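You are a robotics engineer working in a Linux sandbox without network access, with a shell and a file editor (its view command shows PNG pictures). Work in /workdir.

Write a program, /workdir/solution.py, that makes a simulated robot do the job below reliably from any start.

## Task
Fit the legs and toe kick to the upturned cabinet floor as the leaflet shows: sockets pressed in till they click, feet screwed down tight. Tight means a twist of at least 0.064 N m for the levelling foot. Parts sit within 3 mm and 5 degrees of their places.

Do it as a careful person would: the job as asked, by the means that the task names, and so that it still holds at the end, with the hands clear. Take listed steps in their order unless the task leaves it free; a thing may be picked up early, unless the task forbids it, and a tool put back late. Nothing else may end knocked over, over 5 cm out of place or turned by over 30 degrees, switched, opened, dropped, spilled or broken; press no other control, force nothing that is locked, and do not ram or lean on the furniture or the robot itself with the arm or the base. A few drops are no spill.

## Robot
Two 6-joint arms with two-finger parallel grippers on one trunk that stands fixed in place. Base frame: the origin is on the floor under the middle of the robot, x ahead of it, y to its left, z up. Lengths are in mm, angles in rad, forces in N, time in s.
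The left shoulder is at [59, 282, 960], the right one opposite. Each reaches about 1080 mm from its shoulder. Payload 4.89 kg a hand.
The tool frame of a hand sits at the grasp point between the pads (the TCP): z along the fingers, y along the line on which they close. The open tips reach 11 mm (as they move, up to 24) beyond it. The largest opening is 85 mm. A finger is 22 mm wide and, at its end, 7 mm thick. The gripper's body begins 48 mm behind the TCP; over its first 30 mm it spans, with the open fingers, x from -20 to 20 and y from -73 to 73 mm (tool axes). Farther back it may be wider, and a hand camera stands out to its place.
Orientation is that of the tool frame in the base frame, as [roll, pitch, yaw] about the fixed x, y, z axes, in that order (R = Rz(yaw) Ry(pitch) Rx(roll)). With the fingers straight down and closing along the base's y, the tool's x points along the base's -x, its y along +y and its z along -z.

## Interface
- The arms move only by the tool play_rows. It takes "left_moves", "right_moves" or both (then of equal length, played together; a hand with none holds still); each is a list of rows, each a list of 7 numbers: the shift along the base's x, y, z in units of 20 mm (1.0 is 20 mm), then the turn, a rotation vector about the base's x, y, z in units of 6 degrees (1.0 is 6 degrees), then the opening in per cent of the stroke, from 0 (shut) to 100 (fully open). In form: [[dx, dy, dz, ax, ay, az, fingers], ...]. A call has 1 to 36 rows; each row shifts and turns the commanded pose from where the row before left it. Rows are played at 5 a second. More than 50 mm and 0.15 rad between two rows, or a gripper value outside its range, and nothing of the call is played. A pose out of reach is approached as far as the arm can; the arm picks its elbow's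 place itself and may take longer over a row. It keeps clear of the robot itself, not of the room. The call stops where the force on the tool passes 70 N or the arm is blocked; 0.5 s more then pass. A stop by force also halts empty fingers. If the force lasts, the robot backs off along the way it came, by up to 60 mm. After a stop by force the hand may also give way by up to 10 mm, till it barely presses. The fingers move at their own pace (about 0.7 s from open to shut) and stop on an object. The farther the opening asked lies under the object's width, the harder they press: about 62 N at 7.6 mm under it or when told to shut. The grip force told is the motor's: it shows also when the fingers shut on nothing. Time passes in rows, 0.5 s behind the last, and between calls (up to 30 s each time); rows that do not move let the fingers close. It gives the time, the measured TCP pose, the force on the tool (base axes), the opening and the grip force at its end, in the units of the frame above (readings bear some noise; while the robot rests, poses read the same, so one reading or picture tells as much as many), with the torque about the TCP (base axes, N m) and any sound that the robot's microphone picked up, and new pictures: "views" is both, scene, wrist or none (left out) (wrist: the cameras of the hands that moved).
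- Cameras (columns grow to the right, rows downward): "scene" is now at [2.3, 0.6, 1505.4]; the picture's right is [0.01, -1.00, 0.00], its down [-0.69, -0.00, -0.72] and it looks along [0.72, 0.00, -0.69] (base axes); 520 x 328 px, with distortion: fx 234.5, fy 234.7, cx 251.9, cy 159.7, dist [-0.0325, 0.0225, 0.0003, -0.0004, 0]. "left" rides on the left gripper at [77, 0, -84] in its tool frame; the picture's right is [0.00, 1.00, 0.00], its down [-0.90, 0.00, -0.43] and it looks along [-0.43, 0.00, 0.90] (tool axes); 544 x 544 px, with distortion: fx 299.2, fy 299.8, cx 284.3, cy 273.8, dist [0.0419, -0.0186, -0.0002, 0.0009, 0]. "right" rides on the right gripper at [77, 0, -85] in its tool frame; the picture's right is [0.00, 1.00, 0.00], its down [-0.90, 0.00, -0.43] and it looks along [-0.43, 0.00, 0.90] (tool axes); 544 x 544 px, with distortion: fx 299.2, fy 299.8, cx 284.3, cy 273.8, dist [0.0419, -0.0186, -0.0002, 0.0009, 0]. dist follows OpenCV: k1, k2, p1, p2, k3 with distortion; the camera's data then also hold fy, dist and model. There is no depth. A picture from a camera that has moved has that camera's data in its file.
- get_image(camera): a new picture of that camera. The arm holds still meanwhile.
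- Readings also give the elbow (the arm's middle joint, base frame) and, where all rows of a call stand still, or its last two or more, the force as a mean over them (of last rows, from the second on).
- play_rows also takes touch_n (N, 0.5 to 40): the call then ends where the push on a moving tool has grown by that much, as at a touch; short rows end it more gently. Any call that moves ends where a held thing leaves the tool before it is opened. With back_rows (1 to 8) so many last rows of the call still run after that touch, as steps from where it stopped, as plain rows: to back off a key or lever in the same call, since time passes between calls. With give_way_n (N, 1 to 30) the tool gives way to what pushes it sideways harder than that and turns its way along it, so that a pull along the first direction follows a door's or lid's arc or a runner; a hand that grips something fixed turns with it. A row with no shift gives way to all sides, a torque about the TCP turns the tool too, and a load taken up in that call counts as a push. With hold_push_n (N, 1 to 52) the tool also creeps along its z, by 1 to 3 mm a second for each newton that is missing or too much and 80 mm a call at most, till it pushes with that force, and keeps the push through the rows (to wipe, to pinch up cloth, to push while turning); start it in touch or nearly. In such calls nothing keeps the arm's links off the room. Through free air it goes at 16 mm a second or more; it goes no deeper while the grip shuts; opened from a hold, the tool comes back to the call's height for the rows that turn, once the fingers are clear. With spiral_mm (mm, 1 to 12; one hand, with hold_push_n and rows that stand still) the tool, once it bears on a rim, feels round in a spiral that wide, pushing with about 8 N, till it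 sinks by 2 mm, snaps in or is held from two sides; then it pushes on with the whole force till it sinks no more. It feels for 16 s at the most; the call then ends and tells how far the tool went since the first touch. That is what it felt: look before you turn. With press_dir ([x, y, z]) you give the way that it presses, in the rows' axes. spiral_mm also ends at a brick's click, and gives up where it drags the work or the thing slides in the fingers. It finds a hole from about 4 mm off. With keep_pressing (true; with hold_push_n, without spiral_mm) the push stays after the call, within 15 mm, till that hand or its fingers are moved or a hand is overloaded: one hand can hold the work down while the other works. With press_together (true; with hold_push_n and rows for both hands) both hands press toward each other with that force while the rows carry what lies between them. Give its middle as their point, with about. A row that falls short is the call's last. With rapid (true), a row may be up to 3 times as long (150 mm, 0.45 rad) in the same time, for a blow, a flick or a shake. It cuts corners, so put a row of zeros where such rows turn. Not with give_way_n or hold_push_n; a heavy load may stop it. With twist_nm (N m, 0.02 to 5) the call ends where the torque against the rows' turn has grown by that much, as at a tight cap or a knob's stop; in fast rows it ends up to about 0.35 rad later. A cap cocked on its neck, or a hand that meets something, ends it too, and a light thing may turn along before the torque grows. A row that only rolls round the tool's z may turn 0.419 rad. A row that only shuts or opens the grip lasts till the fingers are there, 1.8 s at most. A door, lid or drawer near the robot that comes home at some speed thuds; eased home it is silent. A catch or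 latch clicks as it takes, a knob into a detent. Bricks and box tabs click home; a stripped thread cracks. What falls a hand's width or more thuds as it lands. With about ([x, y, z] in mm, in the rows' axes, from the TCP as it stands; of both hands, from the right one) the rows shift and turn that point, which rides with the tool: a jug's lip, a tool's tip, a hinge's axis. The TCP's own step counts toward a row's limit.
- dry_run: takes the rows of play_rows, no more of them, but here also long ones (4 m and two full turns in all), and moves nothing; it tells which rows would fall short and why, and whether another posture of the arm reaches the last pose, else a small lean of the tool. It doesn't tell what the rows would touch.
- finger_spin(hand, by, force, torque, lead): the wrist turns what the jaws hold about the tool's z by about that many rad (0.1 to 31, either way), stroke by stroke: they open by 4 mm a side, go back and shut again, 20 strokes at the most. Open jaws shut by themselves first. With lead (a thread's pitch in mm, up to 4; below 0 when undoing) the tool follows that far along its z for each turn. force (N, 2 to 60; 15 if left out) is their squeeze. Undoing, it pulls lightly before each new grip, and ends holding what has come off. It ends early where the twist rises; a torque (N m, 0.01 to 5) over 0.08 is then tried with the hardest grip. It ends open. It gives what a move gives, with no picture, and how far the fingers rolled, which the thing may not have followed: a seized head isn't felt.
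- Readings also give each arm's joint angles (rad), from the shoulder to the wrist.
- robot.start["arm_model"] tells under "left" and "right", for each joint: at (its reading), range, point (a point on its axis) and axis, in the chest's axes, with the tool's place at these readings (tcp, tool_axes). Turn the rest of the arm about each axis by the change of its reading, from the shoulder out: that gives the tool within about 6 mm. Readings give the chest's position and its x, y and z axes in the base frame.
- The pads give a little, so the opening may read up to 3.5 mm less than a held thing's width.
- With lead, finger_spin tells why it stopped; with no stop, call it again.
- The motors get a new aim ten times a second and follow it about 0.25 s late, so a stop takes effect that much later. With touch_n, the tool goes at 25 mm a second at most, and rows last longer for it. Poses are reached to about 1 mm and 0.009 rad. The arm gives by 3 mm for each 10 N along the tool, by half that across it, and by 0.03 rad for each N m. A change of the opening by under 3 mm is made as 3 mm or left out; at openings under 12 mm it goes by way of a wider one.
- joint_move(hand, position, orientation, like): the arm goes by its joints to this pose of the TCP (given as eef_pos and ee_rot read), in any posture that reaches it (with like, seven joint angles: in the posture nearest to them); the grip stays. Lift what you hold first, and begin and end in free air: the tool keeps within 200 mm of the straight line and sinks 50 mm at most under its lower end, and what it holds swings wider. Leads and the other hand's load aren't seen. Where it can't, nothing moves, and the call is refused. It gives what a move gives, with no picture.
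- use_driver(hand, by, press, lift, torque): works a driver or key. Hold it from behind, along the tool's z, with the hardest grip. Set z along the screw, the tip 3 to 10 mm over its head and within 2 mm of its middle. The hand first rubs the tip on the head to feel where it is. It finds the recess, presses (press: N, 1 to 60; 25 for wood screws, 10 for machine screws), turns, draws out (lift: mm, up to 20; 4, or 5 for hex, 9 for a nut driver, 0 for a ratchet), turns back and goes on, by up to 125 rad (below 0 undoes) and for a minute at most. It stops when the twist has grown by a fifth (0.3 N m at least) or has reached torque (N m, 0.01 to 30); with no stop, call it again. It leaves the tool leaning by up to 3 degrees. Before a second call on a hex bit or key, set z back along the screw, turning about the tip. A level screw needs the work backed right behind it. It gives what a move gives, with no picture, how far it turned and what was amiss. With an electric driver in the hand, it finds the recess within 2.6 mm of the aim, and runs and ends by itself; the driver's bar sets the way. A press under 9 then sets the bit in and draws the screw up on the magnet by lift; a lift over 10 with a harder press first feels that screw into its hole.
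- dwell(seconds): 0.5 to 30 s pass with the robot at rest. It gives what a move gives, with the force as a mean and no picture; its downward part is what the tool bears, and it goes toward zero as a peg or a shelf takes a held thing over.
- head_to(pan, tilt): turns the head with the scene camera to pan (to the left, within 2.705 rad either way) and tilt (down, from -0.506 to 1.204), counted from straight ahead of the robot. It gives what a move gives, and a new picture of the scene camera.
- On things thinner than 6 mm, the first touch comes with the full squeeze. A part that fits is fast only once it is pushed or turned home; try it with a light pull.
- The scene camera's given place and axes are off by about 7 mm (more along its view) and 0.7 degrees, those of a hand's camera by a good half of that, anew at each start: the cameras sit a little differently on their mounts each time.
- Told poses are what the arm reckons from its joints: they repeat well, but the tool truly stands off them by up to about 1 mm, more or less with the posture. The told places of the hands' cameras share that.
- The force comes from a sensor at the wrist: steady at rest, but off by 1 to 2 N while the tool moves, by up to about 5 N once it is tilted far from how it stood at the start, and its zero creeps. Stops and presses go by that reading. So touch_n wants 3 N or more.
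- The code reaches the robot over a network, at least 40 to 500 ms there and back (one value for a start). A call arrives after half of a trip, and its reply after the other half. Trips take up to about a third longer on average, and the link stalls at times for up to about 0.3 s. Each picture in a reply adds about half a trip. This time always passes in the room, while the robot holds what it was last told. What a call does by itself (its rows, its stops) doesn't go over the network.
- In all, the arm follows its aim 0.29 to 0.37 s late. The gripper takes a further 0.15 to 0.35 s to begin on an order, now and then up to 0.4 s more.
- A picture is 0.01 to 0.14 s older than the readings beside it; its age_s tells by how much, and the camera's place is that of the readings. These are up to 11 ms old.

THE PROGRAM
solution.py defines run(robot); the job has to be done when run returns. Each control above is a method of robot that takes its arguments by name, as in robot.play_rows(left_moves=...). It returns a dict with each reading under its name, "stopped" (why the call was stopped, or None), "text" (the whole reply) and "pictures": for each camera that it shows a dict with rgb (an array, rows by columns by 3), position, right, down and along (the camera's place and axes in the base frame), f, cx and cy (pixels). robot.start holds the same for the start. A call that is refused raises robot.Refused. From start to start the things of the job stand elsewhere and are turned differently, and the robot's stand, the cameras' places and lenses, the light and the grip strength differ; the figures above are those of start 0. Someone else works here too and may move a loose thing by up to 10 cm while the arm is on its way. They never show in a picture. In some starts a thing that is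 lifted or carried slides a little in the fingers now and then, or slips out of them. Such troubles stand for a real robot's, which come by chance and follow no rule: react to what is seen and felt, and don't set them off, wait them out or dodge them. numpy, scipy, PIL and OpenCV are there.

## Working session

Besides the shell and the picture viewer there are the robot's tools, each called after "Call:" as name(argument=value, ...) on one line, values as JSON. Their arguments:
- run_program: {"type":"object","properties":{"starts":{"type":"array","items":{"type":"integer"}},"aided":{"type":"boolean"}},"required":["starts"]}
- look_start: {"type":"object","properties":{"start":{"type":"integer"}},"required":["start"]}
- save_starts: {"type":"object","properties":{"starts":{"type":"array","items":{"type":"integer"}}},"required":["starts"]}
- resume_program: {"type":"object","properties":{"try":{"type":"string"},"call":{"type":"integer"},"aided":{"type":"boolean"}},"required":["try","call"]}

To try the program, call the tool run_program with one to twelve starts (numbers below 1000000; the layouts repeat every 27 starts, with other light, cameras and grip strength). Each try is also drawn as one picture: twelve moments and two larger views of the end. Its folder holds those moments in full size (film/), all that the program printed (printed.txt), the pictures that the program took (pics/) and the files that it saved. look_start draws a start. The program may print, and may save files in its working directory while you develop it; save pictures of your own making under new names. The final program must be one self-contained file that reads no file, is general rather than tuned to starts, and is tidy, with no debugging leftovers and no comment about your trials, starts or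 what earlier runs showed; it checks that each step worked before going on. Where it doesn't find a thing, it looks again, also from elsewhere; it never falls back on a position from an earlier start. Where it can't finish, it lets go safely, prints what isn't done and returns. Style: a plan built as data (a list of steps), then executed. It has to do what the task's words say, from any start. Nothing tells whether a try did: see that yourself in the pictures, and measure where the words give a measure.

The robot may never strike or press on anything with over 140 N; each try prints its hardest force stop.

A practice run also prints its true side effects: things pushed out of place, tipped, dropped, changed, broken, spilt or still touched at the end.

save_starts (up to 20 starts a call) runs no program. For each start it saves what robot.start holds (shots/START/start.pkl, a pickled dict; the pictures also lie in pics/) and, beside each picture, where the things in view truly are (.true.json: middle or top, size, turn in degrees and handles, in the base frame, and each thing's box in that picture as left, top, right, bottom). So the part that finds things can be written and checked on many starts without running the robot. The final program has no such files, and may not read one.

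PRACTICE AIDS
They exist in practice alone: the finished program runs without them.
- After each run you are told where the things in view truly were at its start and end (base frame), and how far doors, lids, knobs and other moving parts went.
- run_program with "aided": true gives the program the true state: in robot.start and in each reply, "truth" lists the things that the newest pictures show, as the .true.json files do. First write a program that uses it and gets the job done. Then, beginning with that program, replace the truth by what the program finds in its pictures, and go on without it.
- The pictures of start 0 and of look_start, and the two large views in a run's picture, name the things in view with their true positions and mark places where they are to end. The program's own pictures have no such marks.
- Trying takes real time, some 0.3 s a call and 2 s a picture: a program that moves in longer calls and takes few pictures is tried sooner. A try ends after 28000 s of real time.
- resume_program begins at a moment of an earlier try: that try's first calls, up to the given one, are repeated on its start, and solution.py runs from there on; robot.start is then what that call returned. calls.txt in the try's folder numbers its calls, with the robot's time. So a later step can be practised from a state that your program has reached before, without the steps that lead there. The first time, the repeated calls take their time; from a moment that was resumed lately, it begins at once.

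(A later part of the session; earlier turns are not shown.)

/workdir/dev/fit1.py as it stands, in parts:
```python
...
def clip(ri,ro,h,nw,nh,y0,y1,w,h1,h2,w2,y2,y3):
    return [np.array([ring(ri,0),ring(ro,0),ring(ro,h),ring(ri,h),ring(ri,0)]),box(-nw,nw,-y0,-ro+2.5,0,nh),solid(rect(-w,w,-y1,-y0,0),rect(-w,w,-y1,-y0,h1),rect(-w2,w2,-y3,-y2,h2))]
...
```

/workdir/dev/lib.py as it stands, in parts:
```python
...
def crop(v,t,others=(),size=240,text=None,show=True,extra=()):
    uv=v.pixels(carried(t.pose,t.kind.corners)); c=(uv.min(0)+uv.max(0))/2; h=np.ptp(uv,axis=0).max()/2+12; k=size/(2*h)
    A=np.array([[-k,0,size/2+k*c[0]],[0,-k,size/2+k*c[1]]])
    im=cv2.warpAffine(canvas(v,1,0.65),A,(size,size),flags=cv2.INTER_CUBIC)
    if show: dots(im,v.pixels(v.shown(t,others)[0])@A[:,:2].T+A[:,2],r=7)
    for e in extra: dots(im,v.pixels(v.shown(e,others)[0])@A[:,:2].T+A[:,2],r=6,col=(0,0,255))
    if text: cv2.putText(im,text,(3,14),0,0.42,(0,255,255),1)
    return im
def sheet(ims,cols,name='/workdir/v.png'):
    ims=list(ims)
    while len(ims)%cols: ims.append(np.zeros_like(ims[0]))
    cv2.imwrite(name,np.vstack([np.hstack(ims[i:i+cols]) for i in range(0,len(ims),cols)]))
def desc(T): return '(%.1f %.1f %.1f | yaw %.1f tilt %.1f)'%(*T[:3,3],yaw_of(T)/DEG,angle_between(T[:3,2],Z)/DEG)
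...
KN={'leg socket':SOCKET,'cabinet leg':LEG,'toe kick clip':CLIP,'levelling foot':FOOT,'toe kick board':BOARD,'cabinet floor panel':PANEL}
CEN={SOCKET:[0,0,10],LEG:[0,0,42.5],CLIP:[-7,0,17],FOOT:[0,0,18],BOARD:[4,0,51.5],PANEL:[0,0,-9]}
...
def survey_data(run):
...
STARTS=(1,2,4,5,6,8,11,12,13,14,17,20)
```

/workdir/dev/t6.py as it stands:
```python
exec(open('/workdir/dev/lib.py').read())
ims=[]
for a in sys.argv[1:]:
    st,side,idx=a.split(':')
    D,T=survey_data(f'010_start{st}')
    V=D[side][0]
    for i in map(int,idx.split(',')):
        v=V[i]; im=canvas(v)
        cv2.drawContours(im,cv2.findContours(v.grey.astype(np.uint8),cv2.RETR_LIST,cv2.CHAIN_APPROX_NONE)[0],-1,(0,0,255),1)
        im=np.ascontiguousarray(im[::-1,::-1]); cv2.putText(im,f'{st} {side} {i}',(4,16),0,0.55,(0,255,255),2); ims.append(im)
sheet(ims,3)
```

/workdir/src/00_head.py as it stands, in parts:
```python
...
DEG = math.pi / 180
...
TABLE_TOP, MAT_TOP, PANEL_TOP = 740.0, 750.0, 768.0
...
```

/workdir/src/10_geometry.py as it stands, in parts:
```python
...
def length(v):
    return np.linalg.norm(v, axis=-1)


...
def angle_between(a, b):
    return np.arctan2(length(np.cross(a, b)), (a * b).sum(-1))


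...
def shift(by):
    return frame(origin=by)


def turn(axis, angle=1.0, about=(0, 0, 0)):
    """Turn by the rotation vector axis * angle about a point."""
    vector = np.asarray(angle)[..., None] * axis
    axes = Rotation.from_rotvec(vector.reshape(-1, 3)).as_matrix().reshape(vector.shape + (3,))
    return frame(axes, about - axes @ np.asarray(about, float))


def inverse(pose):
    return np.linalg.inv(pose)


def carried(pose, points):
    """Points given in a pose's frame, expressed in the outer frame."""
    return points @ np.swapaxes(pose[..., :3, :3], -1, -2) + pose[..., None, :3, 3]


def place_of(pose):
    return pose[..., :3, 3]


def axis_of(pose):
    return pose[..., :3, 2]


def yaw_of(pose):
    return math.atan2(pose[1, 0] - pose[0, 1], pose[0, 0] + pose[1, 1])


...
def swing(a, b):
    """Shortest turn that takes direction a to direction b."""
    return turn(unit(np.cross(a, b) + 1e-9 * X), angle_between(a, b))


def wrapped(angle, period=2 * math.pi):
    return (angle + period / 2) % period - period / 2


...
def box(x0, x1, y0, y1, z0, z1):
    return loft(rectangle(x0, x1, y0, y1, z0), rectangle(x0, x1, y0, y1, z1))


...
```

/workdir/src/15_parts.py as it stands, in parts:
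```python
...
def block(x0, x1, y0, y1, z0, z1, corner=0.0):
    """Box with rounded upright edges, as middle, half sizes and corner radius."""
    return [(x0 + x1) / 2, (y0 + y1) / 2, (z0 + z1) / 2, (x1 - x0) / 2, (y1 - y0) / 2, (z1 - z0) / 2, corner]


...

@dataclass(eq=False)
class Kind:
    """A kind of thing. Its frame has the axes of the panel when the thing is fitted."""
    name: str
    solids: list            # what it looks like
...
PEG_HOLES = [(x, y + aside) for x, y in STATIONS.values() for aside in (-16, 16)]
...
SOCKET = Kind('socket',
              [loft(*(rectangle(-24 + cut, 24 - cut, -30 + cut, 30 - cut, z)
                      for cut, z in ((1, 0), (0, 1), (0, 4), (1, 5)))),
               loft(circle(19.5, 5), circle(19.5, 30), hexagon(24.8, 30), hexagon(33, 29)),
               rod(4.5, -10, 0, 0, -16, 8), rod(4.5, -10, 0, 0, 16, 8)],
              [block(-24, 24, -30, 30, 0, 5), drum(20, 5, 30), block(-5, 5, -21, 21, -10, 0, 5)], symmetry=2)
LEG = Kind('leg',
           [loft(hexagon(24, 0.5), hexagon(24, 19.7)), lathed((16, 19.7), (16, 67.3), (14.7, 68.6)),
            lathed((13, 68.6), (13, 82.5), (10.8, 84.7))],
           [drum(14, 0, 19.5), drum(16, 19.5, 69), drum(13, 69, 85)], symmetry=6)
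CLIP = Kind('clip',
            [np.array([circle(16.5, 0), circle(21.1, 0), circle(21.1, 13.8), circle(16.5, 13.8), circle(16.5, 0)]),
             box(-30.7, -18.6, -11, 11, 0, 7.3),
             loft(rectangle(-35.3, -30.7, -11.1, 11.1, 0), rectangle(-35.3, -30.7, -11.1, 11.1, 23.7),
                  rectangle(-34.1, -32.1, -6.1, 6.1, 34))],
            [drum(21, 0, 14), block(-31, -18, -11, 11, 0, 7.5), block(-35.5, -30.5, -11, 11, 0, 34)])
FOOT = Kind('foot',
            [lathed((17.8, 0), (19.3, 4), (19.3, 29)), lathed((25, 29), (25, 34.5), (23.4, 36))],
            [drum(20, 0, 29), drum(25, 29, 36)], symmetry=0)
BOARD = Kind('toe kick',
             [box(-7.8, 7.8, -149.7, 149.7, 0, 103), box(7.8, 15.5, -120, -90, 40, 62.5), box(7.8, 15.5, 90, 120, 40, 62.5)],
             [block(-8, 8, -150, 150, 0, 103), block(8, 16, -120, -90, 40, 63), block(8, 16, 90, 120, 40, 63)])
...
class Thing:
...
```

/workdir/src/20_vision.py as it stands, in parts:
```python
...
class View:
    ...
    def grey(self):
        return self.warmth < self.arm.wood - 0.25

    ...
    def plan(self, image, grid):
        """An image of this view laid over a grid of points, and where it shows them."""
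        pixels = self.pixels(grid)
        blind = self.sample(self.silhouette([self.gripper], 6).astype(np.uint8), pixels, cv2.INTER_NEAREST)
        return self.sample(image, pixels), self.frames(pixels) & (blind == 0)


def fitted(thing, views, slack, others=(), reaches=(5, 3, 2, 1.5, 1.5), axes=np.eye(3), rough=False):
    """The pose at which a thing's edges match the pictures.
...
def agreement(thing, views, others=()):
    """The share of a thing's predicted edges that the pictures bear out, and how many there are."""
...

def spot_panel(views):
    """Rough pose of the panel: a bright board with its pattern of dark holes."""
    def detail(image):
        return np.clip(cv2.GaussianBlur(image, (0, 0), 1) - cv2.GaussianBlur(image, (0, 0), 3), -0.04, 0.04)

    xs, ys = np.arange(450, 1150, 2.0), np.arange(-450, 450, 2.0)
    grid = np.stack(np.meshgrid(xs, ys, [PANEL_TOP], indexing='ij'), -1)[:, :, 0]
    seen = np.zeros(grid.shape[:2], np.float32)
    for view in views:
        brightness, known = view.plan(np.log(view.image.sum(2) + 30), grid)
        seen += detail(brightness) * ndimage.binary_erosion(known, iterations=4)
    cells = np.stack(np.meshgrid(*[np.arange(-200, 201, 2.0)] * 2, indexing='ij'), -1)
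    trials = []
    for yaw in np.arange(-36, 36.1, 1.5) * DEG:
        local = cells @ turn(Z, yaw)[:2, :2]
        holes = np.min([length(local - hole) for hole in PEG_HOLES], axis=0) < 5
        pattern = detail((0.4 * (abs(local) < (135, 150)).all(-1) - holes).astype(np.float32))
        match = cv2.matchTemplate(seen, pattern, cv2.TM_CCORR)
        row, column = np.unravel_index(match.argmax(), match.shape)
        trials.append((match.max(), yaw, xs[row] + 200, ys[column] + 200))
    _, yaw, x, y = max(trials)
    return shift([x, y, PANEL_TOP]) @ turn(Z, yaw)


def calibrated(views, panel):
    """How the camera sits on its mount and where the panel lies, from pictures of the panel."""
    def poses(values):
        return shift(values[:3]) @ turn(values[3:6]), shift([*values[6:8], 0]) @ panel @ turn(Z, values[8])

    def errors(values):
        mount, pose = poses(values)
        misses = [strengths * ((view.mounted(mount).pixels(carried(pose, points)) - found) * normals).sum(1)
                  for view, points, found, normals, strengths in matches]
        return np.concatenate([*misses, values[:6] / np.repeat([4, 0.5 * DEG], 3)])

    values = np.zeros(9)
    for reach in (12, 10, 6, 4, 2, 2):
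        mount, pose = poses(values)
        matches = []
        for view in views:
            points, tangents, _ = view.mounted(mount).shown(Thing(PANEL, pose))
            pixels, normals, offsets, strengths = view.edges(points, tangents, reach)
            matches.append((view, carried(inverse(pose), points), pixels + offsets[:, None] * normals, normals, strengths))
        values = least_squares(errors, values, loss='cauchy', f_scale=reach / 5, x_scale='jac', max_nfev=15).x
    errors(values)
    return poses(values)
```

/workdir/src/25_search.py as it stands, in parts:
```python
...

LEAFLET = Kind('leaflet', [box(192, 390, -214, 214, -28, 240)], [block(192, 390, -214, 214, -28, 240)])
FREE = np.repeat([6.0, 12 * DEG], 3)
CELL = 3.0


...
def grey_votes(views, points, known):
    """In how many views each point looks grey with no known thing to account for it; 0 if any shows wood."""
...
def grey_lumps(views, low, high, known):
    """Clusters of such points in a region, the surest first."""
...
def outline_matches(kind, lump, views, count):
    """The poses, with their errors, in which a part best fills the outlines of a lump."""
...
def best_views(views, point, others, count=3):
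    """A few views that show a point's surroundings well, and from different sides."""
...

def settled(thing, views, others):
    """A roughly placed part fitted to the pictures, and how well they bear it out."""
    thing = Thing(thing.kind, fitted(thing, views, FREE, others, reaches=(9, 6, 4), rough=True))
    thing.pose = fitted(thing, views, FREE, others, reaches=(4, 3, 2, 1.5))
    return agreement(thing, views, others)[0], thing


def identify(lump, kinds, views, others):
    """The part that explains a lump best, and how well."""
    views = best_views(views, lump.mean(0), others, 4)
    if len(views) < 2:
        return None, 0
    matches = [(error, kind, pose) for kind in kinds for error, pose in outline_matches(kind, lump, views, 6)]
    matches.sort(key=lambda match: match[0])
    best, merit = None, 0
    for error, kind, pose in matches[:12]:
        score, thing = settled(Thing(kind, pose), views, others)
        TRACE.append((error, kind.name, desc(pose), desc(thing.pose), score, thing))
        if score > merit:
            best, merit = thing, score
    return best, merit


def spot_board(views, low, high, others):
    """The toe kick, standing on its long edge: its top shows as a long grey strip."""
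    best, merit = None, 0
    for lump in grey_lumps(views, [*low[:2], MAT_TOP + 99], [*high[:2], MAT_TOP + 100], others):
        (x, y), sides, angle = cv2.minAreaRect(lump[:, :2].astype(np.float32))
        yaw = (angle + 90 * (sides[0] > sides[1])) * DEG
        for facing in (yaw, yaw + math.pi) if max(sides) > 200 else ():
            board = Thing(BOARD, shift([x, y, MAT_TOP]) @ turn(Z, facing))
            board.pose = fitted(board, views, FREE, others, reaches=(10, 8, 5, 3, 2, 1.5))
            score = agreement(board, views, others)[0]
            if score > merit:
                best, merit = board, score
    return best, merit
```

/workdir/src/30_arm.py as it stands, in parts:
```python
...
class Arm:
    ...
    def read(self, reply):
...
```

View /workdir/v.png

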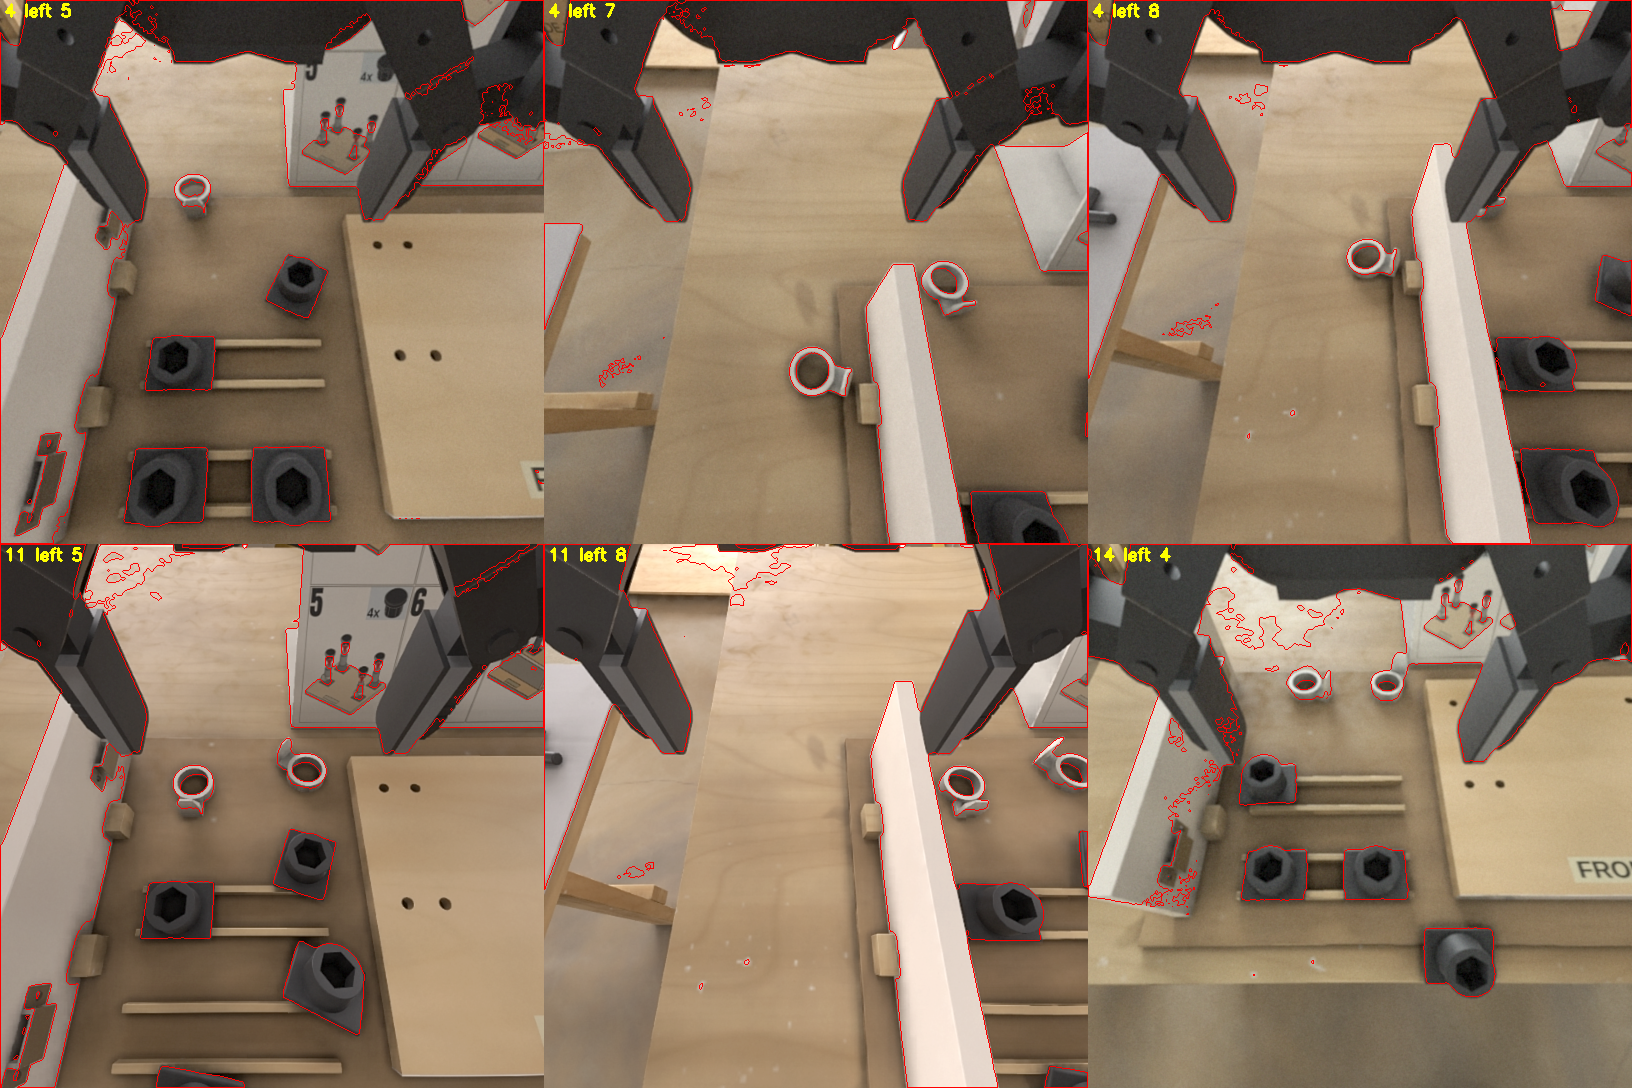

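```bash
cd /workdir; cat > dev/t7.py <<'EOF'
exec(open('/workdir/dev/lib.py').read())
ims=[]
for st in STARTS:
    D,T=survey_data(f'010_start{st}')
    V,panel,m=D['left']; s=1; c=place_of(panel); known=[Thing(LEAFLET,panel)]; V=V[2:]
    low=np.array([c[0]-230,c[1]+140,743]); high=np.array([c[0]+350,c[1]+560,850])
    L=grey_lumps(V,[*low[:2], MAT_TOP + 99], [*high[:2], MAT_TOP + 100],known)
    b,mer=spot_board(V,low,high,known)
    print(st,[(len(l),np.round(cv2.minAreaRect(l[:, :2].astype(np.float32))[1])) for l in L], desc(inverse(panel)@b.pose) if b else None, round(mer,2))
    im=np.zeros((200,145,3),np.uint8)
    ticks=[np.arange(a,b_,CELL) for a,b_ in zip([*low[:2], MAT_TOP + 99], [*high[:2], MAT_TOP + 100])]
    P=np.stack(np.meshgrid(*ticks, indexing='ij'), -1).reshape(-1,3); v=grey_votes(V,P,known).reshape(len(ticks[0]),-1)
    im[:v.shape[0],:v.shape[1]]=(np.clip(v*50,0,255))[::-1,::-1,None]; ims.append(im)
sheet(ims,12)
EOF
python dev/t7.py
```

```text
1 [(555, array([ 18., 300.]))] (1.2 404.9 -18.1 | yaw -90.1 tilt 0.2) 0.79
2 [(584, array([ 18., 300.]))] (-0.1 404.9 -17.7 | yaw -90.0 tilt 0.2) 0.81
4 [(748, array([ 63., 297.]))] (0.8 386.0 -19.2 | yaw -90.2 tilt 3.3) 0.19
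5 [(538, array([ 18., 300.]))] (0.8 404.7 -18.2 | yaw -90.0 tilt 0.1) 0.81
6 [(589, array([ 27., 300.]))] (0.8 404.4 -17.7 | yaw -90.0 tilt 0.3) 0.8
8 [(624, array([300.,  21.]))] (1.3 404.6 -18.2 | yaw -90.1 tilt 0.2) 0.79
11 [(736, array([300.,  39.])), (144, array([42., 30.]))] (2.8 416.9 -17.6 | yaw -90.1 tilt 1.8) 0.38
12 [(689, array([297.,  27.])), (148, array([42., 33.]))] (0.2 404.9 -17.8 | yaw -89.9 tilt 0.2) 0.81
13 [(596, array([ 18., 300.]))] (0.1 405.1 -17.8 | yaw -89.9 tilt 0.2) 0.81
14 [(660, array([ 45., 300.]))] (0.5 400.6 -19.0 | yaw -90.1 tilt 6.1) 0.46
17 [(556, array([ 19., 300.]))] (1.0 405.1 -18.0 | yaw -90.1 tilt 0.0) 0.76
20 [(604, array([ 37., 300.]))] (1.5 404.5 -18.1 | yaw -90.2 tilt 0.2) 0.77
```

View /workdir/v.png

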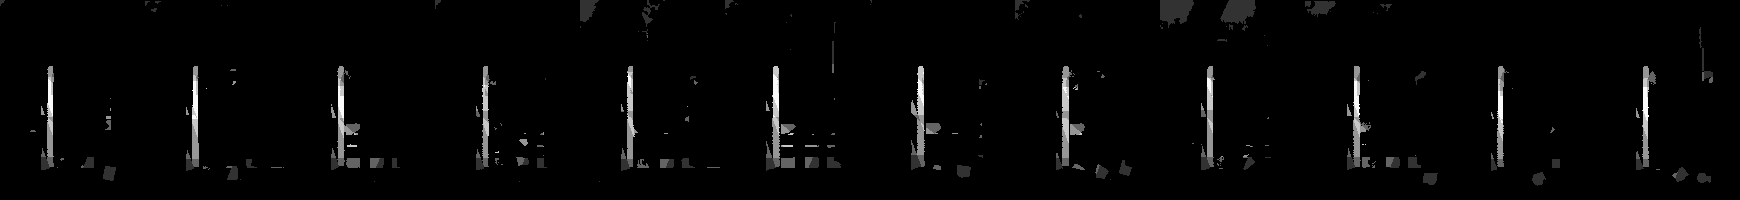

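```bash
cd /workdir; python - <<'EOF'
import re
p='src/20_vision.py'; s=open(p).read()
a=s.index('def spot_panel'); b=s.index('def calibrated')
s=s[:a]+'''def level_grid(low, high, z):
    return np.stack(np.meshgrid(np.arange(low[0], high[0], 2.0), np.arange(low[1], high[1], 2.0), [z], indexing='ij'), -1)[:, :, 0]


def best_match(plan, grid, pattern, yaws):
    """The pose at which a pattern, a function of x and y in its own frame, matches a plan best."""
    cells = level_grid((-200, -200), (201, 201), 0)
    trials = []
    for yaw in yaws:
        match = cv2.filter2D(plan.astype(np.float32), -1, pattern((cells @ turn(Z, yaw)[:3, :3])[..., :2]).astype(np.float32),
                             borderType=cv2.BORDER_CONSTANT)
        trials.append((match.max(), yaw, np.unravel_index(match.argmax(), match.shape)))
    _, yaw, cell = max(trials)
    return shift(grid[cell]) @ turn(Z, yaw)


def spot_panel(views):
    """Rough pose of the panel: a bright board with its pattern of dark holes."""
    def detail(image):
        return np.clip(cv2.GaussianBlur(image, (0, 0), 1) - cv2.GaussianBlur(image, (0, 0), 3), -0.04, 0.04)

    def pattern(cells):
        holes = np.min([length(cells - hole) for hole in PEG_HOLES], axis=0) < 5
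        return detail(0.4 * (abs(cells) < (135, 150)).all(-1) - holes)

    grid, seen = level_grid((450, -450), (1150, 450), PANEL_TOP), 0
    for view in views:
        brightness, known = view.plan(np.log(view.image.sum(2) + 30), grid)
        seen += detail(brightness) * ndimage.binary_erosion(known, iterations=4)
    return best_match(seen, grid, pattern, np.arange(-36, 36.1, 1.5) * DEG)


'''+s[b:]
open(p,'w').write(s)
p='src/25_search.py'; s=open(p).read()
a=s.index('def settled')
s=s[:a]+'''def settled(thing, views, others):
    """A roughly placed part fitted to the pictures, and how well they bear it out."""
    thing = Thing(thing.kind, fitted(thing, views, FREE, others, reaches=(9, 6, 4), rough=True))
    thing.pose = fitted(thing, views, FREE, others, reaches=(4, 3, 2, 1.5))
    return agreement(thing, views, others)[0], thing


def likeliest(trials):
    """The best of some fitted parts; where the pictures leave it open, a part stands on its base."""
    return max(trials, key=lambda trial: trial[0] + 0.06 * (trial[1].pose[2, 2] > 0.99))


def polished(thing, views, others):
    """The same, also trying the poses that are easily mistaken for it."""
    kind, pose = thing.kind, thing.pose
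    spins = {SOCKET: (90,), LEG: (20, 40), CLIP: (-30, 30), FOOT: ()}[kind]
    guesses = [pose, pose @ turn(X, math.pi, kind.middle), swing(axis_of(pose), Z) @ pose]
    guesses[2] = shift(thing.middle - Thing(kind, guesses[2]).middle) @ guesses[2]
    trials = [settled(Thing(kind, guess), views, others) for guess in guesses]
    pose = likeliest(trials)[1].pose
    return likeliest(trials + [settled(Thing(kind, pose @ turn(Z, spin * DEG)), views, others) for spin in spins])


def identify(lump, kinds, views, others):
    """How well the part that explains a lump best does so, and that part."""
    views = best_views(views, lump.mean(0), others, 4)
    if len(views) < 2:
        return 0, None
    matches = [(error, kind, pose) for kind in kinds for error, pose in outline_matches(kind, lump, views, 6)]
    matches.sort(key=lambda match: match[0])
    _, thing = likeliest([settled(Thing(kind, pose), views, others) for _, kind, pose in matches[:12]])
    return polished(thing, views, others)


def spot_board(views, low, high, others):
    """The same for the toe kick, standing on its long edge: its top shows as a long grey strip."""
    def pattern(cells):
        return 1.5 * (abs(cells) < (8, 150)).all(-1) - 0.5 * (abs(cells) < (20, 165)).all(-1)

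    grid = level_grid(low, high, MAT_TOP + 101)
    seen = np.minimum(grey_votes(views, grid.reshape(-1, 3), others), 2).reshape(grid.shape[:2])
    foot = shift(-101 * Z) @ best_match(seen, grid, pattern, np.arange(0, 180, 2) * DEG)
    trials = [Thing(BOARD, foot @ turn(Z, facing)) for facing in (0, math.pi)]
    for board in trials:
        board.pose = fitted(board, views, STANDING, others, reaches=(10, 8, 5, 3))
        board.pose = fitted(board, views, FREE, others, reaches=(3, 2, 1.5))
    return likeliest([(agreement(board, views, others)[0], board) for board in trials])
'''
s=s.replace("FREE = np.repeat([6.0, 12 * DEG], 3)\n","FREE = np.repeat([6.0, 12 * DEG], 3)\nSTANDING = np.array([6, 6, 0.3, 0.05 * DEG, 0.05 * DEG, 5 * DEG])\n")
open(p,'w').write(s)
EOF
cat > dev/t3.py <<'EOF'
exec(open('/workdir/dev/lib.py').read())
ims=[]
for st in map(int,sys.argv[2:]):
    D,T=survey_data(f'010_start{st}')
    for side,(V,panel,m) in D.items():
        s=1 if side=='left' else -1; c=place_of(panel); known=[Thing(LEAFLET,panel)]
        e=spot_panel(V[:1]); assert length(place_of(e-panel))<12,desc(e)
        low=np.array([c[0]-230,min(c[1]+s*140,c[1]+s*560),743]); high=np.array([c[0]+350,max(c[1]+s*140,c[1]+s*560),850])
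        V=V[2:]; t0=time.time(); out=[]
        if s>0:
            mer,b=spot_board(V,low,high,known); out.append('board %.2f'%mer)
            known.append(b)
        L=grey_lumps(V,low,high,known)
        for l in L:
            l=l[grey_votes(V,l,known)>=2]
            if len(l)<250 or l[:,2].min()>785: continue
            mer,th=identify(l,[SOCKET,LEG,CLIP,FOOT],V,known)
            if th is None: out.append('none(%d)'%len(l)); continue
            cen=carried(th.pose,np.array([CEN[th.kind]],float))[0]
            t=min(T,key=lambda t:length(cen-t['centre'])); per=360/(th.kind.symmetry or 1e9)
            dy=wrapped(yaw_of(th.pose)/DEG-t['yaw']-90,per); dt=angle_between(axis_of(th.pose),Z)/DEG-t['tilt']; d=length(cen-t['centre'])
            bad=KN[t['name']] is not th.kind or d>4 or abs(dt)>5 or (abs(dy)>6 and t['tilt']<60)
            out.append('%s %.2f'%(th.kind.name,mer)+(' [n%d %s d%.0f dt%.0f dy%.0f %s]'%(len(l),t['name'][-6:],d,dt,dy,(l.mean(0)-c).round()) if bad else ''))
            if bad or mer<0.6: ims.append(crop((best_views(V,th.middle,known)+V)[0],th,known,200,'%d %s %.2f'%(st,th.kind.name,mer)))
            if mer>0.5: known.append(th)
        print(st,side,'%.0fs'%(time.time()-t0),'; '.join(out))
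sheet(ims,8,sys.argv[1])
EOF
python dev/t3.py v1.png 1 2 4 5 6 8 > /tmp/a.txt 2>&1 & python dev/t3.py v2.png 11 12 13 14 17 20 > /tmp/b.txt 2>&1; wait; cat /tmp/a.txt /tmp/b.txt; python -c "
import cv2,numpy as np
cv2.imwrite('v.png',np.vstack([cv2.imread('v1.png'),cv2.imread('v2.png')]))"
```

```text
1 left 21s board 0.79; socket 0.74; socket 0.69; socket 0.79; clip 0.85; socket 0.75; clip 0.86
1 right 25s foot 0.65; leg 0.70; foot 0.63; foot 0.60; leg 0.63; foot 0.64; leg 0.63 [n2311 et leg d1 dt1 dy-13 [  56. -320.   28.]]; leg 0.66
2 left 22s board 0.81; socket 0.77; socket 0.74; socket 0.80; socket 0.77; clip 0.87; clip 0.87
2 right 28s foot 0.56; foot 0.65; leg 0.69; leg 0.66; foot 0.63; leg 0.67; leg 0.57; socket 0.48 [n3731 et leg d93 dt7 dy21 [ 249. -230.    7.]]; foot 0.60
4 left 23s board 0.78; socket 0.70; socket 0.69; socket 0.70; socket 0.68; clip 0.79; clip 0.82
4 right 21s foot 0.80; foot 0.79; leg 0.78; leg 0.82; leg 0.74; leg 0.80; foot 0.76; foot 0.83
5 left 24s board 0.81; socket 0.73; socket 0.76; socket 0.71; socket 0.70; clip 0.80; clip 0.84
5 right 24s leg 0.78; foot 0.65; leg 0.70; foot 0.71; leg 0.69 [n3566 et leg d1 dt0 dy9 [ 123. -191.   21.]]; foot 0.72; leg 0.70; foot 0.71
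6 left 24s board 0.80; socket 0.74; socket 0.74; socket 0.71; socket 0.72; clip 0.86; clip 0.86
6 right 25s foot 0.71; leg 0.65; foot 0.71; foot 0.76; leg 0.62; leg 0.64; leg 0.64; foot 0.74
8 left 26s board 0.79; socket 0.73; socket 0.72; socket 0.78; socket 0.68; clip 0.83; clip 0.87; leg 0.45 [n3275 k clip d156 dt66 dy-15 [242. 229.  10.]]
8 right 22s leg 0.82; foot 0.84; leg 0.76; leg 0.81; foot 0.78; leg 0.72; foot 0.82; foot 0.83
11 left 22s board 0.82; socket 0.70; socket 0.72; socket 0.72; clip 0.84; socket 0.76; clip 0.86
11 right 23s foot 0.78; foot 0.77; leg 0.74; foot 0.78; leg 0.76; foot 0.77; leg 0.76; leg 0.76
12 left 21s board 0.82; socket 0.82; socket 0.71; socket 0.77; clip 0.86; socket 0.76; clip 0.82
12 right 24s foot 0.74; leg 0.72 [n3642 et leg d1 dt0 dy-9 [ 110. -184.   23.]]; leg 0.76; foot 0.76; leg 0.76; foot 0.80; leg 0.78; foot 0.76
13 left 22s board 0.81; socket 0.71; socket 0.72; socket 0.71; socket 0.71; clip 0.84; clip 0.86
13 right 22s foot 0.70; leg 0.77; leg 0.77; foot 0.77; foot 0.79; foot 0.82; leg 0.76 [n2365 et leg d1 dt0 dy28 [  56. -319.   28.]]; leg 0.74
14 left 21s board 0.74; socket 0.64; socket 0.70; socket 0.67; clip 0.80; clip 0.76; socket 0.58
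14 right 30s clip 0.34 [n6306 g foot d145 dt-20 dy-101 [ 236. -250.   15.]]; leg 0.78; foot 0.76; foot 0.72; leg 0.77; foot 0.73; leg 0.77; leg 0.74 [n2302 et leg d1 dt0 dy22 [  54. -320.   28.]]; foot 0.76; none(301); clip 0.53 [n258 g foot d158 dt109 dy-116 [ 229. -232.   22.]]
17 left 20s board 0.76; socket 0.70; socket 0.69; socket 0.74; clip 0.81; clip 0.78; socket 0.78
17 right 22s foot 0.67; foot 0.69; leg 0.73 [n3096 et leg d1 dt2 dy-28 [ 125. -229.   32.]]; foot 0.77; leg 0.73; foot 0.76; leg 0.81; leg 0.82
20 left 23s board 0.78; socket 0.66; socket 0.62; socket 0.65; socket 0.72; clip 0.79; clip 0.83; leg 0.43 [n1399 socket d158 dt84 dy17 [259. 226.  -8.]]
20 right 25s foot 0.82; foot 0.79; leg 0.81 [n2851 et leg d1 dt0 dy9 [ -25. -289.   31.]]; leg 0.82; foot 0.83; foot 0.76; leg 0.82; leg 0.77 [n2370 et leg d1 dt0 dy20 [  55. -320.   29.]]
```

View /workdir/v.png

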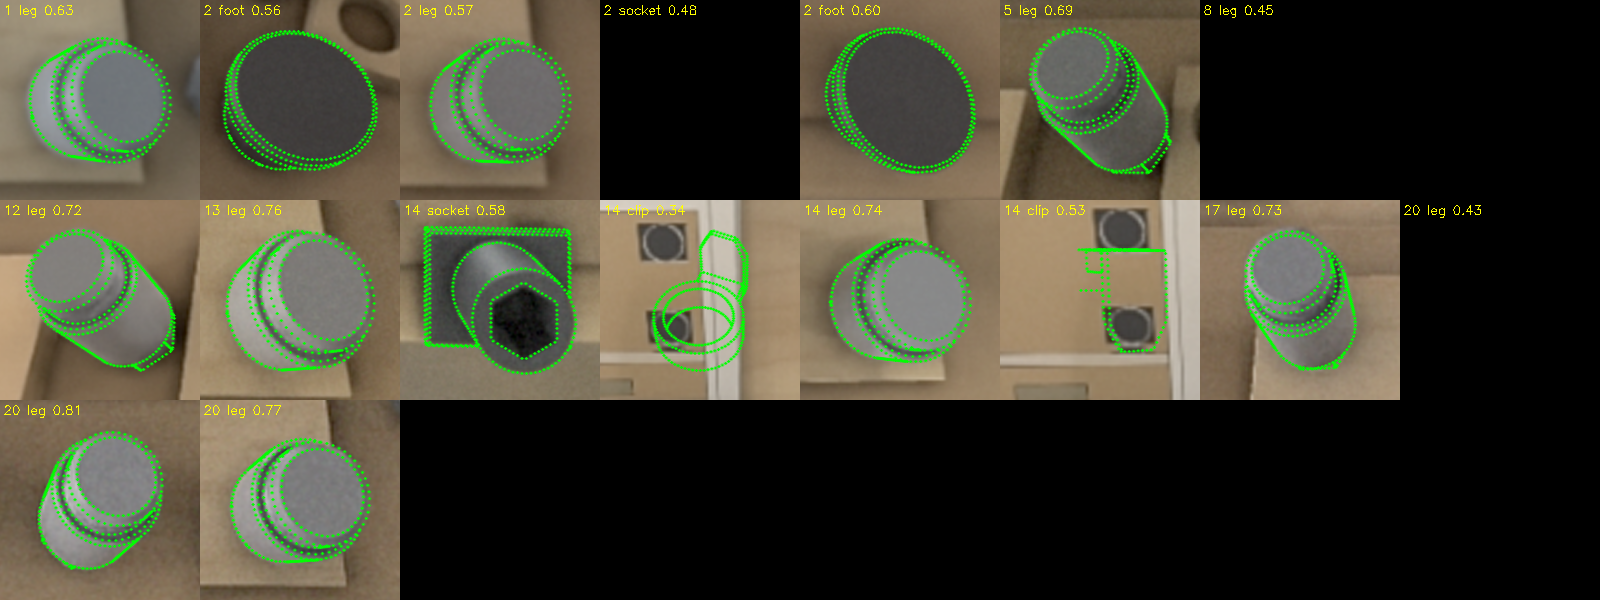

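```bash
cd /workdir; python dev/t6.py 14:right:5,6,7 2:right:6 8:left:6 20:left:6
```

```text
(no output)
```

View /workdir/v.png

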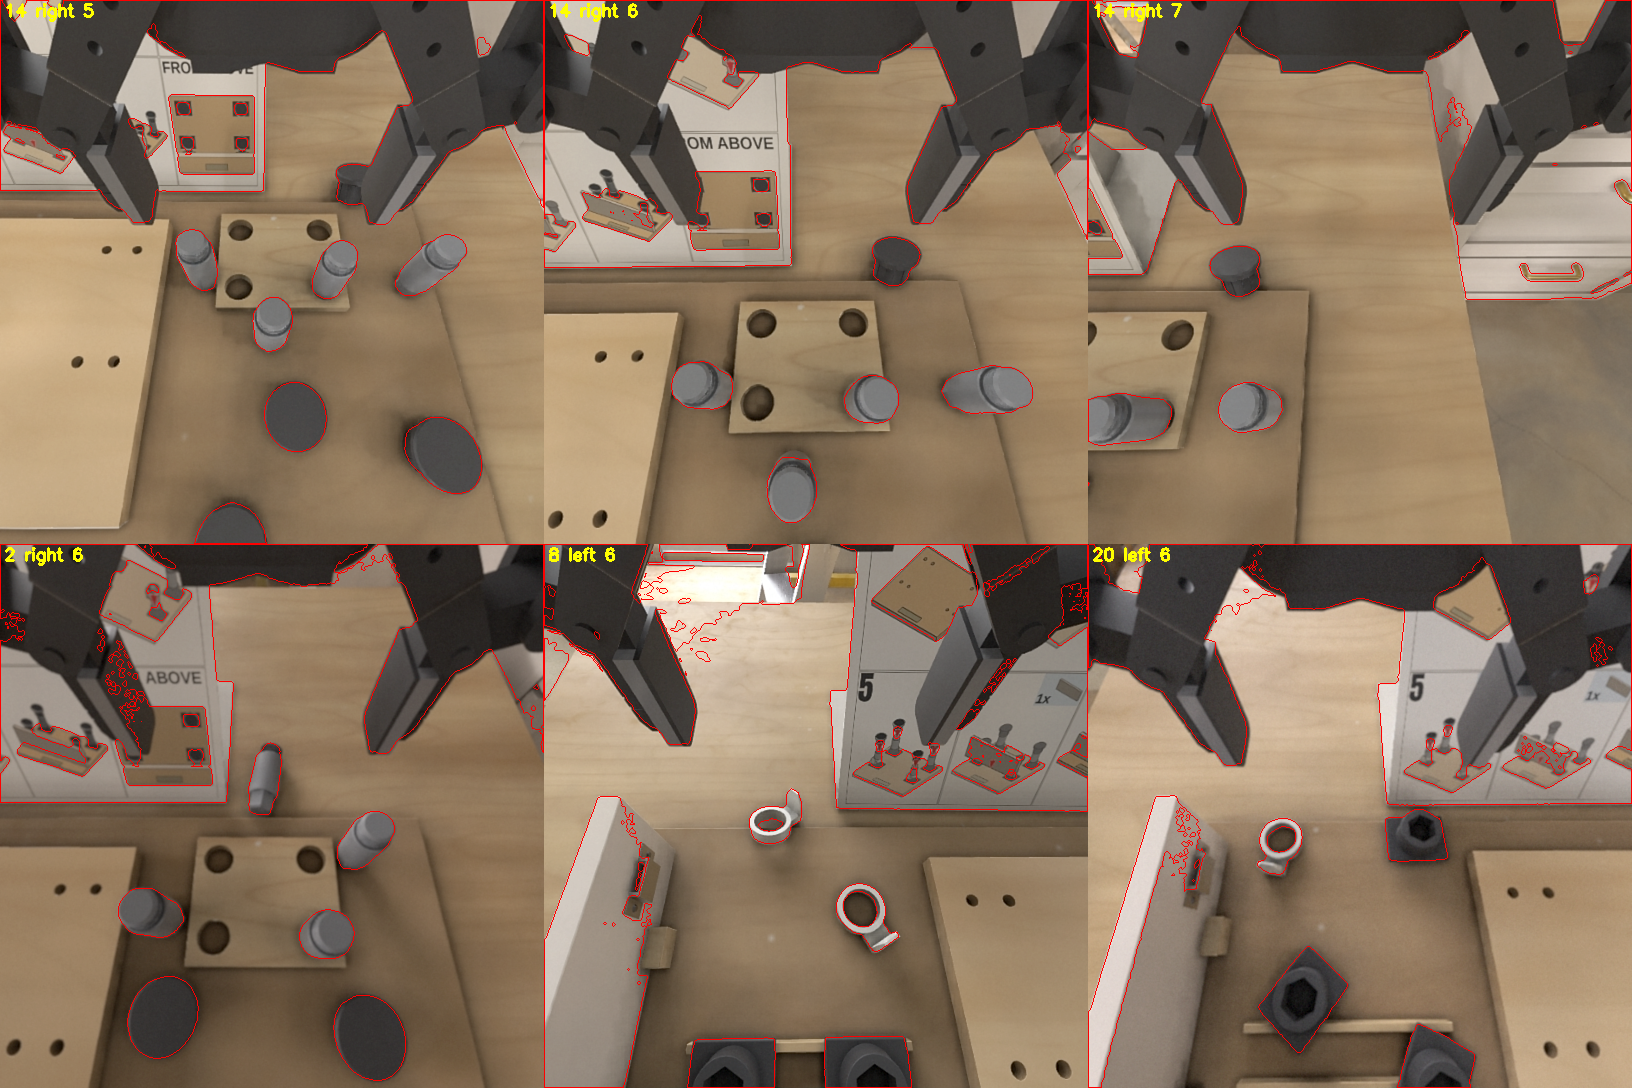

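```bash
cd /workdir; cat > dev/t8.py <<'EOF'
exec(open('/workdir/dev/lib.py').read())
ims=[]
for st in STARTS:
    D,T=survey_data(f'010_start{st}')
    panel=D['left'][1]; c=place_of(panel)
    grid=level_grid(c+[120,-340,0],c+[400,340,0],745)
    yes=no=0
    for side in D:
      for v in D[side][0]:
        g,k=v.plan(v.grey.astype(np.float32),grid); yes=yes+(g>.5)*k; no=no+(g<.5)*k
    m=(yes>=2)&(no<=yes*0.15)
    lab,n=ndimage.label(ndimage.binary_opening(ndimage.binary_closing(m,np.ones((3,3))),np.ones((3,3))))
    big=lab==np.argmax(np.bincount(lab.ravel())[1:])+1
    P=grid[big]-c; f=P[P[:,0]<P[:,0].min()+14]
    print(st,c.round(),'front %.0f'%P[:,0].min(),'y %.0f %.0f'%(f[:,1].min(),f[:,1].max()),'abs mid %.0f'%(c[1]+(f[:,1].min()+f[:,1].max())/2))
    im=np.zeros(m.shape+(3,),np.uint8); im[...,1]=yes*255/np.maximum(yes+no,1); im[...,2]=big*255; ims.append(np.ascontiguousarray(im[::-1,::-1]))
sheet(ims,4)
EOF
python dev/t8.py
```

```text
1 [774.  28. 768.] front 194 y -208 210 abs mid 29
2 [774. -19. 768.] front 196 y -232 188 abs mid -41
4 [774. -69. 768.] front 194 y -212 208 abs mid -71
5 [826. -71. 768.] front 276 y -42 112 abs mid -36
6 [824. -73. 768.] front 272 y -44 98 abs mid -46
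8 [776. -70. 768.] front 292 y -50 230 abs mid 20
11 [776. -71. 768.] front 194 y -206 210 abs mid -69
12 [825. -70. 768.] front 192 y -208 210 abs mid -69
13 [825. -20. 768.] front 298 y 104 146 abs mid 105
14 [775.  28. 768.] front 194 y -256 162 abs mid -19
17 [775.  29. 768.] front 196 y -208 210 abs mid 30
20 [774. -69. 768.] front 140 y 180 218 abs mid 130Traceback (most recent call last):
  File "/workdir/dev/t8.py", line 17, in <module>
    sheet(ims,4)
    ~~~~~^^^^^^^
  File "<string>", line 34, in sheet
    return _nx.concatenate(arrs, 1, dtype=dtype, casting=casting)
           ~~~~~~~~~~~~~~~^^^^^^^^^^^^^^^^^^^^^^^^^^^^^^^^^^^^^^^
ValueError: all the input array dimensions except for the concatenation axis must match exactly, but along dimension 0, the array at index 0 has size 140 and the array at index 1 has size 141
```

View /workdir/v.png

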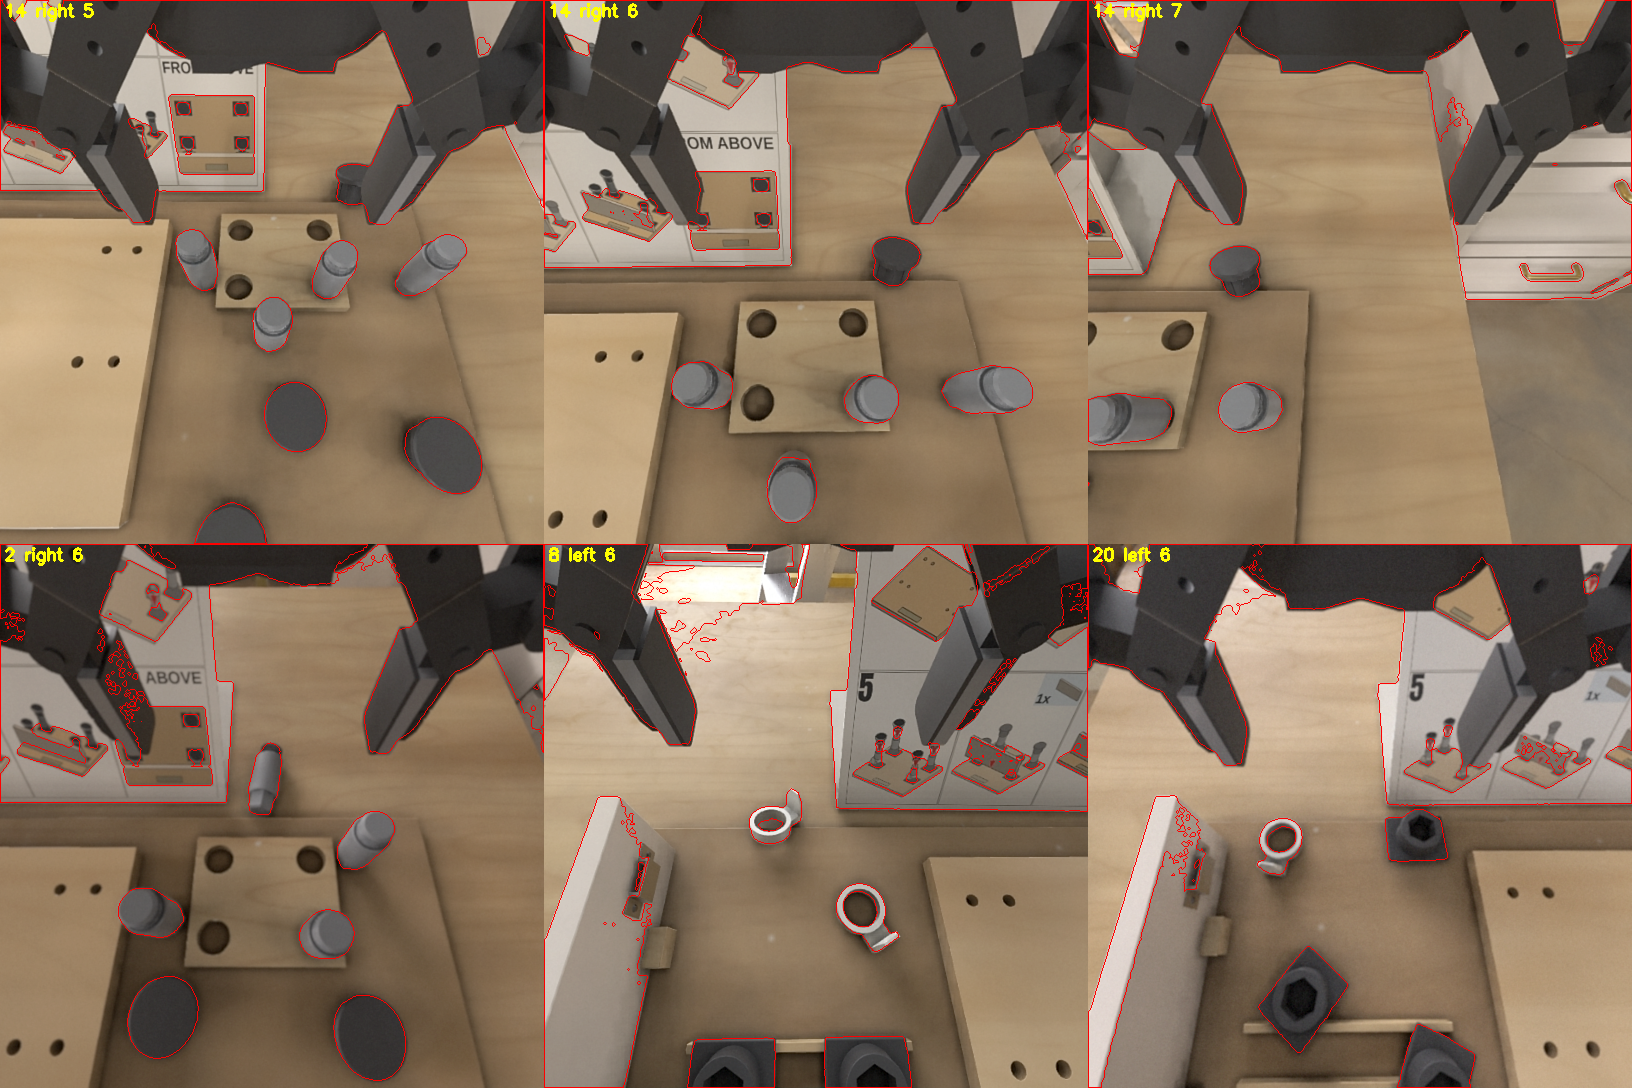

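```bash
cd /workdir; python - <<'EOF'
p='src/25_search.py'; s=open(p).read()
s=s.replace("LEAFLET = Kind('leaflet', [box(192, 390, -214, 214, -28, 240)], [block(192, 390, -214, 214, -28, 240)])\n","")
s+='''

def spot_leaflet(views, panel):
    """The leaflet's stand behind the panel: its lower edge shows as a long grey bar."""
    def pattern(cells):
        return 2.0 * (abs(cells - (12, 0)) < (12, 210)).all(-1) - (abs(cells - (4, 0)) < (20, 250)).all(-1)

    grid = level_grid(place_of(panel) + (140, -400, 0), place_of(panel) + (300, 400, 0), TABLE_TOP + 3)
    greys, known = np.array([view.plan(view.grey.astype(np.float32), grid) for view in views]).swapaxes(0, 1)
    return Thing(LEAFLET, best_match(((2 * greys - 1) * known).sum(0) / (known.sum(0) + 1), grid, pattern, [yaw_of(panel)]))
'''
open(p,'w').write(s)
p='src/15_parts.py'; s=open(p).read()
s=s.replace("\n\n@dataclass(eq=False)\nclass Thing","LEAFLET = Kind('leaflet', [box(-3, 195, -215, 215, -3, 265)], [block(-3, 195, -215, 215, -3, 265)])\n\n\n@dataclass(eq=False)\nclass Thing")
open(p,'w').write(s)
p='src/20_vision.py'; s=open(p).read()
s=s.replace("level_grid((-200, -200), (201, 201), 0)","level_grid((-250, -250), (251, 251), 0)")
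open(p,'w').write(s)
EOF
cat > dev/t8.py <<'EOF'
exec(open('/workdir/dev/lib.py').read())
for st in STARTS:
    D,T=survey_data(f'010_start{st}')
    print(st,[desc(inverse(D[s][1])@spot_leaflet(D[s][0],D[s][1]).pose) for s in D])
EOF
python dev/t8.py
```

```text
1 ['(196.0 1.7 -25.0 | yaw -0.0 tilt 0.0)', '(194.3 -50.7 -25.0 | yaw 0.0 tilt 0.0)']
2 ['(196.0 -13.7 -25.0 | yaw -0.0 tilt 0.0)', '(196.4 -74.9 -25.0 | yaw -0.0 tilt 0.0)']
4 ['(194.0 4.5 -25.0 | yaw -0.0 tilt 0.0)', '(196.0 -1.7 -25.0 | yaw 0.0 tilt 0.0)']
5 ['(196.0 3.9 -25.0 | yaw -0.0 tilt 0.0)', '(194.0 -2.2 -25.0 | yaw 0.0 tilt 0.0)']
6 ['(196.0 1.9 -25.0 | yaw 0.0 tilt 0.0)', '(194.0 -2.3 -25.0 | yaw -0.0 tilt 0.0)']
8 ['(200.1 19.3 -25.0 | yaw -0.0 tilt 0.0)', '(198.0 18.2 -25.0 | yaw 0.0 tilt 0.0)']
11 ['(196.0 5.6 -25.0 | yaw -0.0 tilt 0.0)', '(196.0 -2.1 -25.0 | yaw -0.0 tilt 0.0)']
12 ['(196.0 8.4 -25.0 | yaw 0.0 tilt 0.0)', '(194.0 -4.0 -25.0 | yaw 0.0 tilt 0.0)']
13 ['(196.0 8.2 -25.0 | yaw 0.0 tilt 0.0)', '(194.0 -2.0 -25.0 | yaw 0.0 tilt 0.0)']
14 ['(196.0 -26.4 -25.0 | yaw 0.0 tilt 0.0)', '(196.2 -47.2 -25.0 | yaw -0.0 tilt 0.0)']
17 ['(196.0 1.5 -25.0 | yaw 0.0 tilt 0.0)', '(196.3 -81.2 -25.0 | yaw -0.0 tilt 0.0)']
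20 ['(198.1 29.3 -25.0 | yaw 0.0 tilt 0.0)', '(198.0 10.4 -25.0 | yaw -0.0 tilt 0.0)']
```

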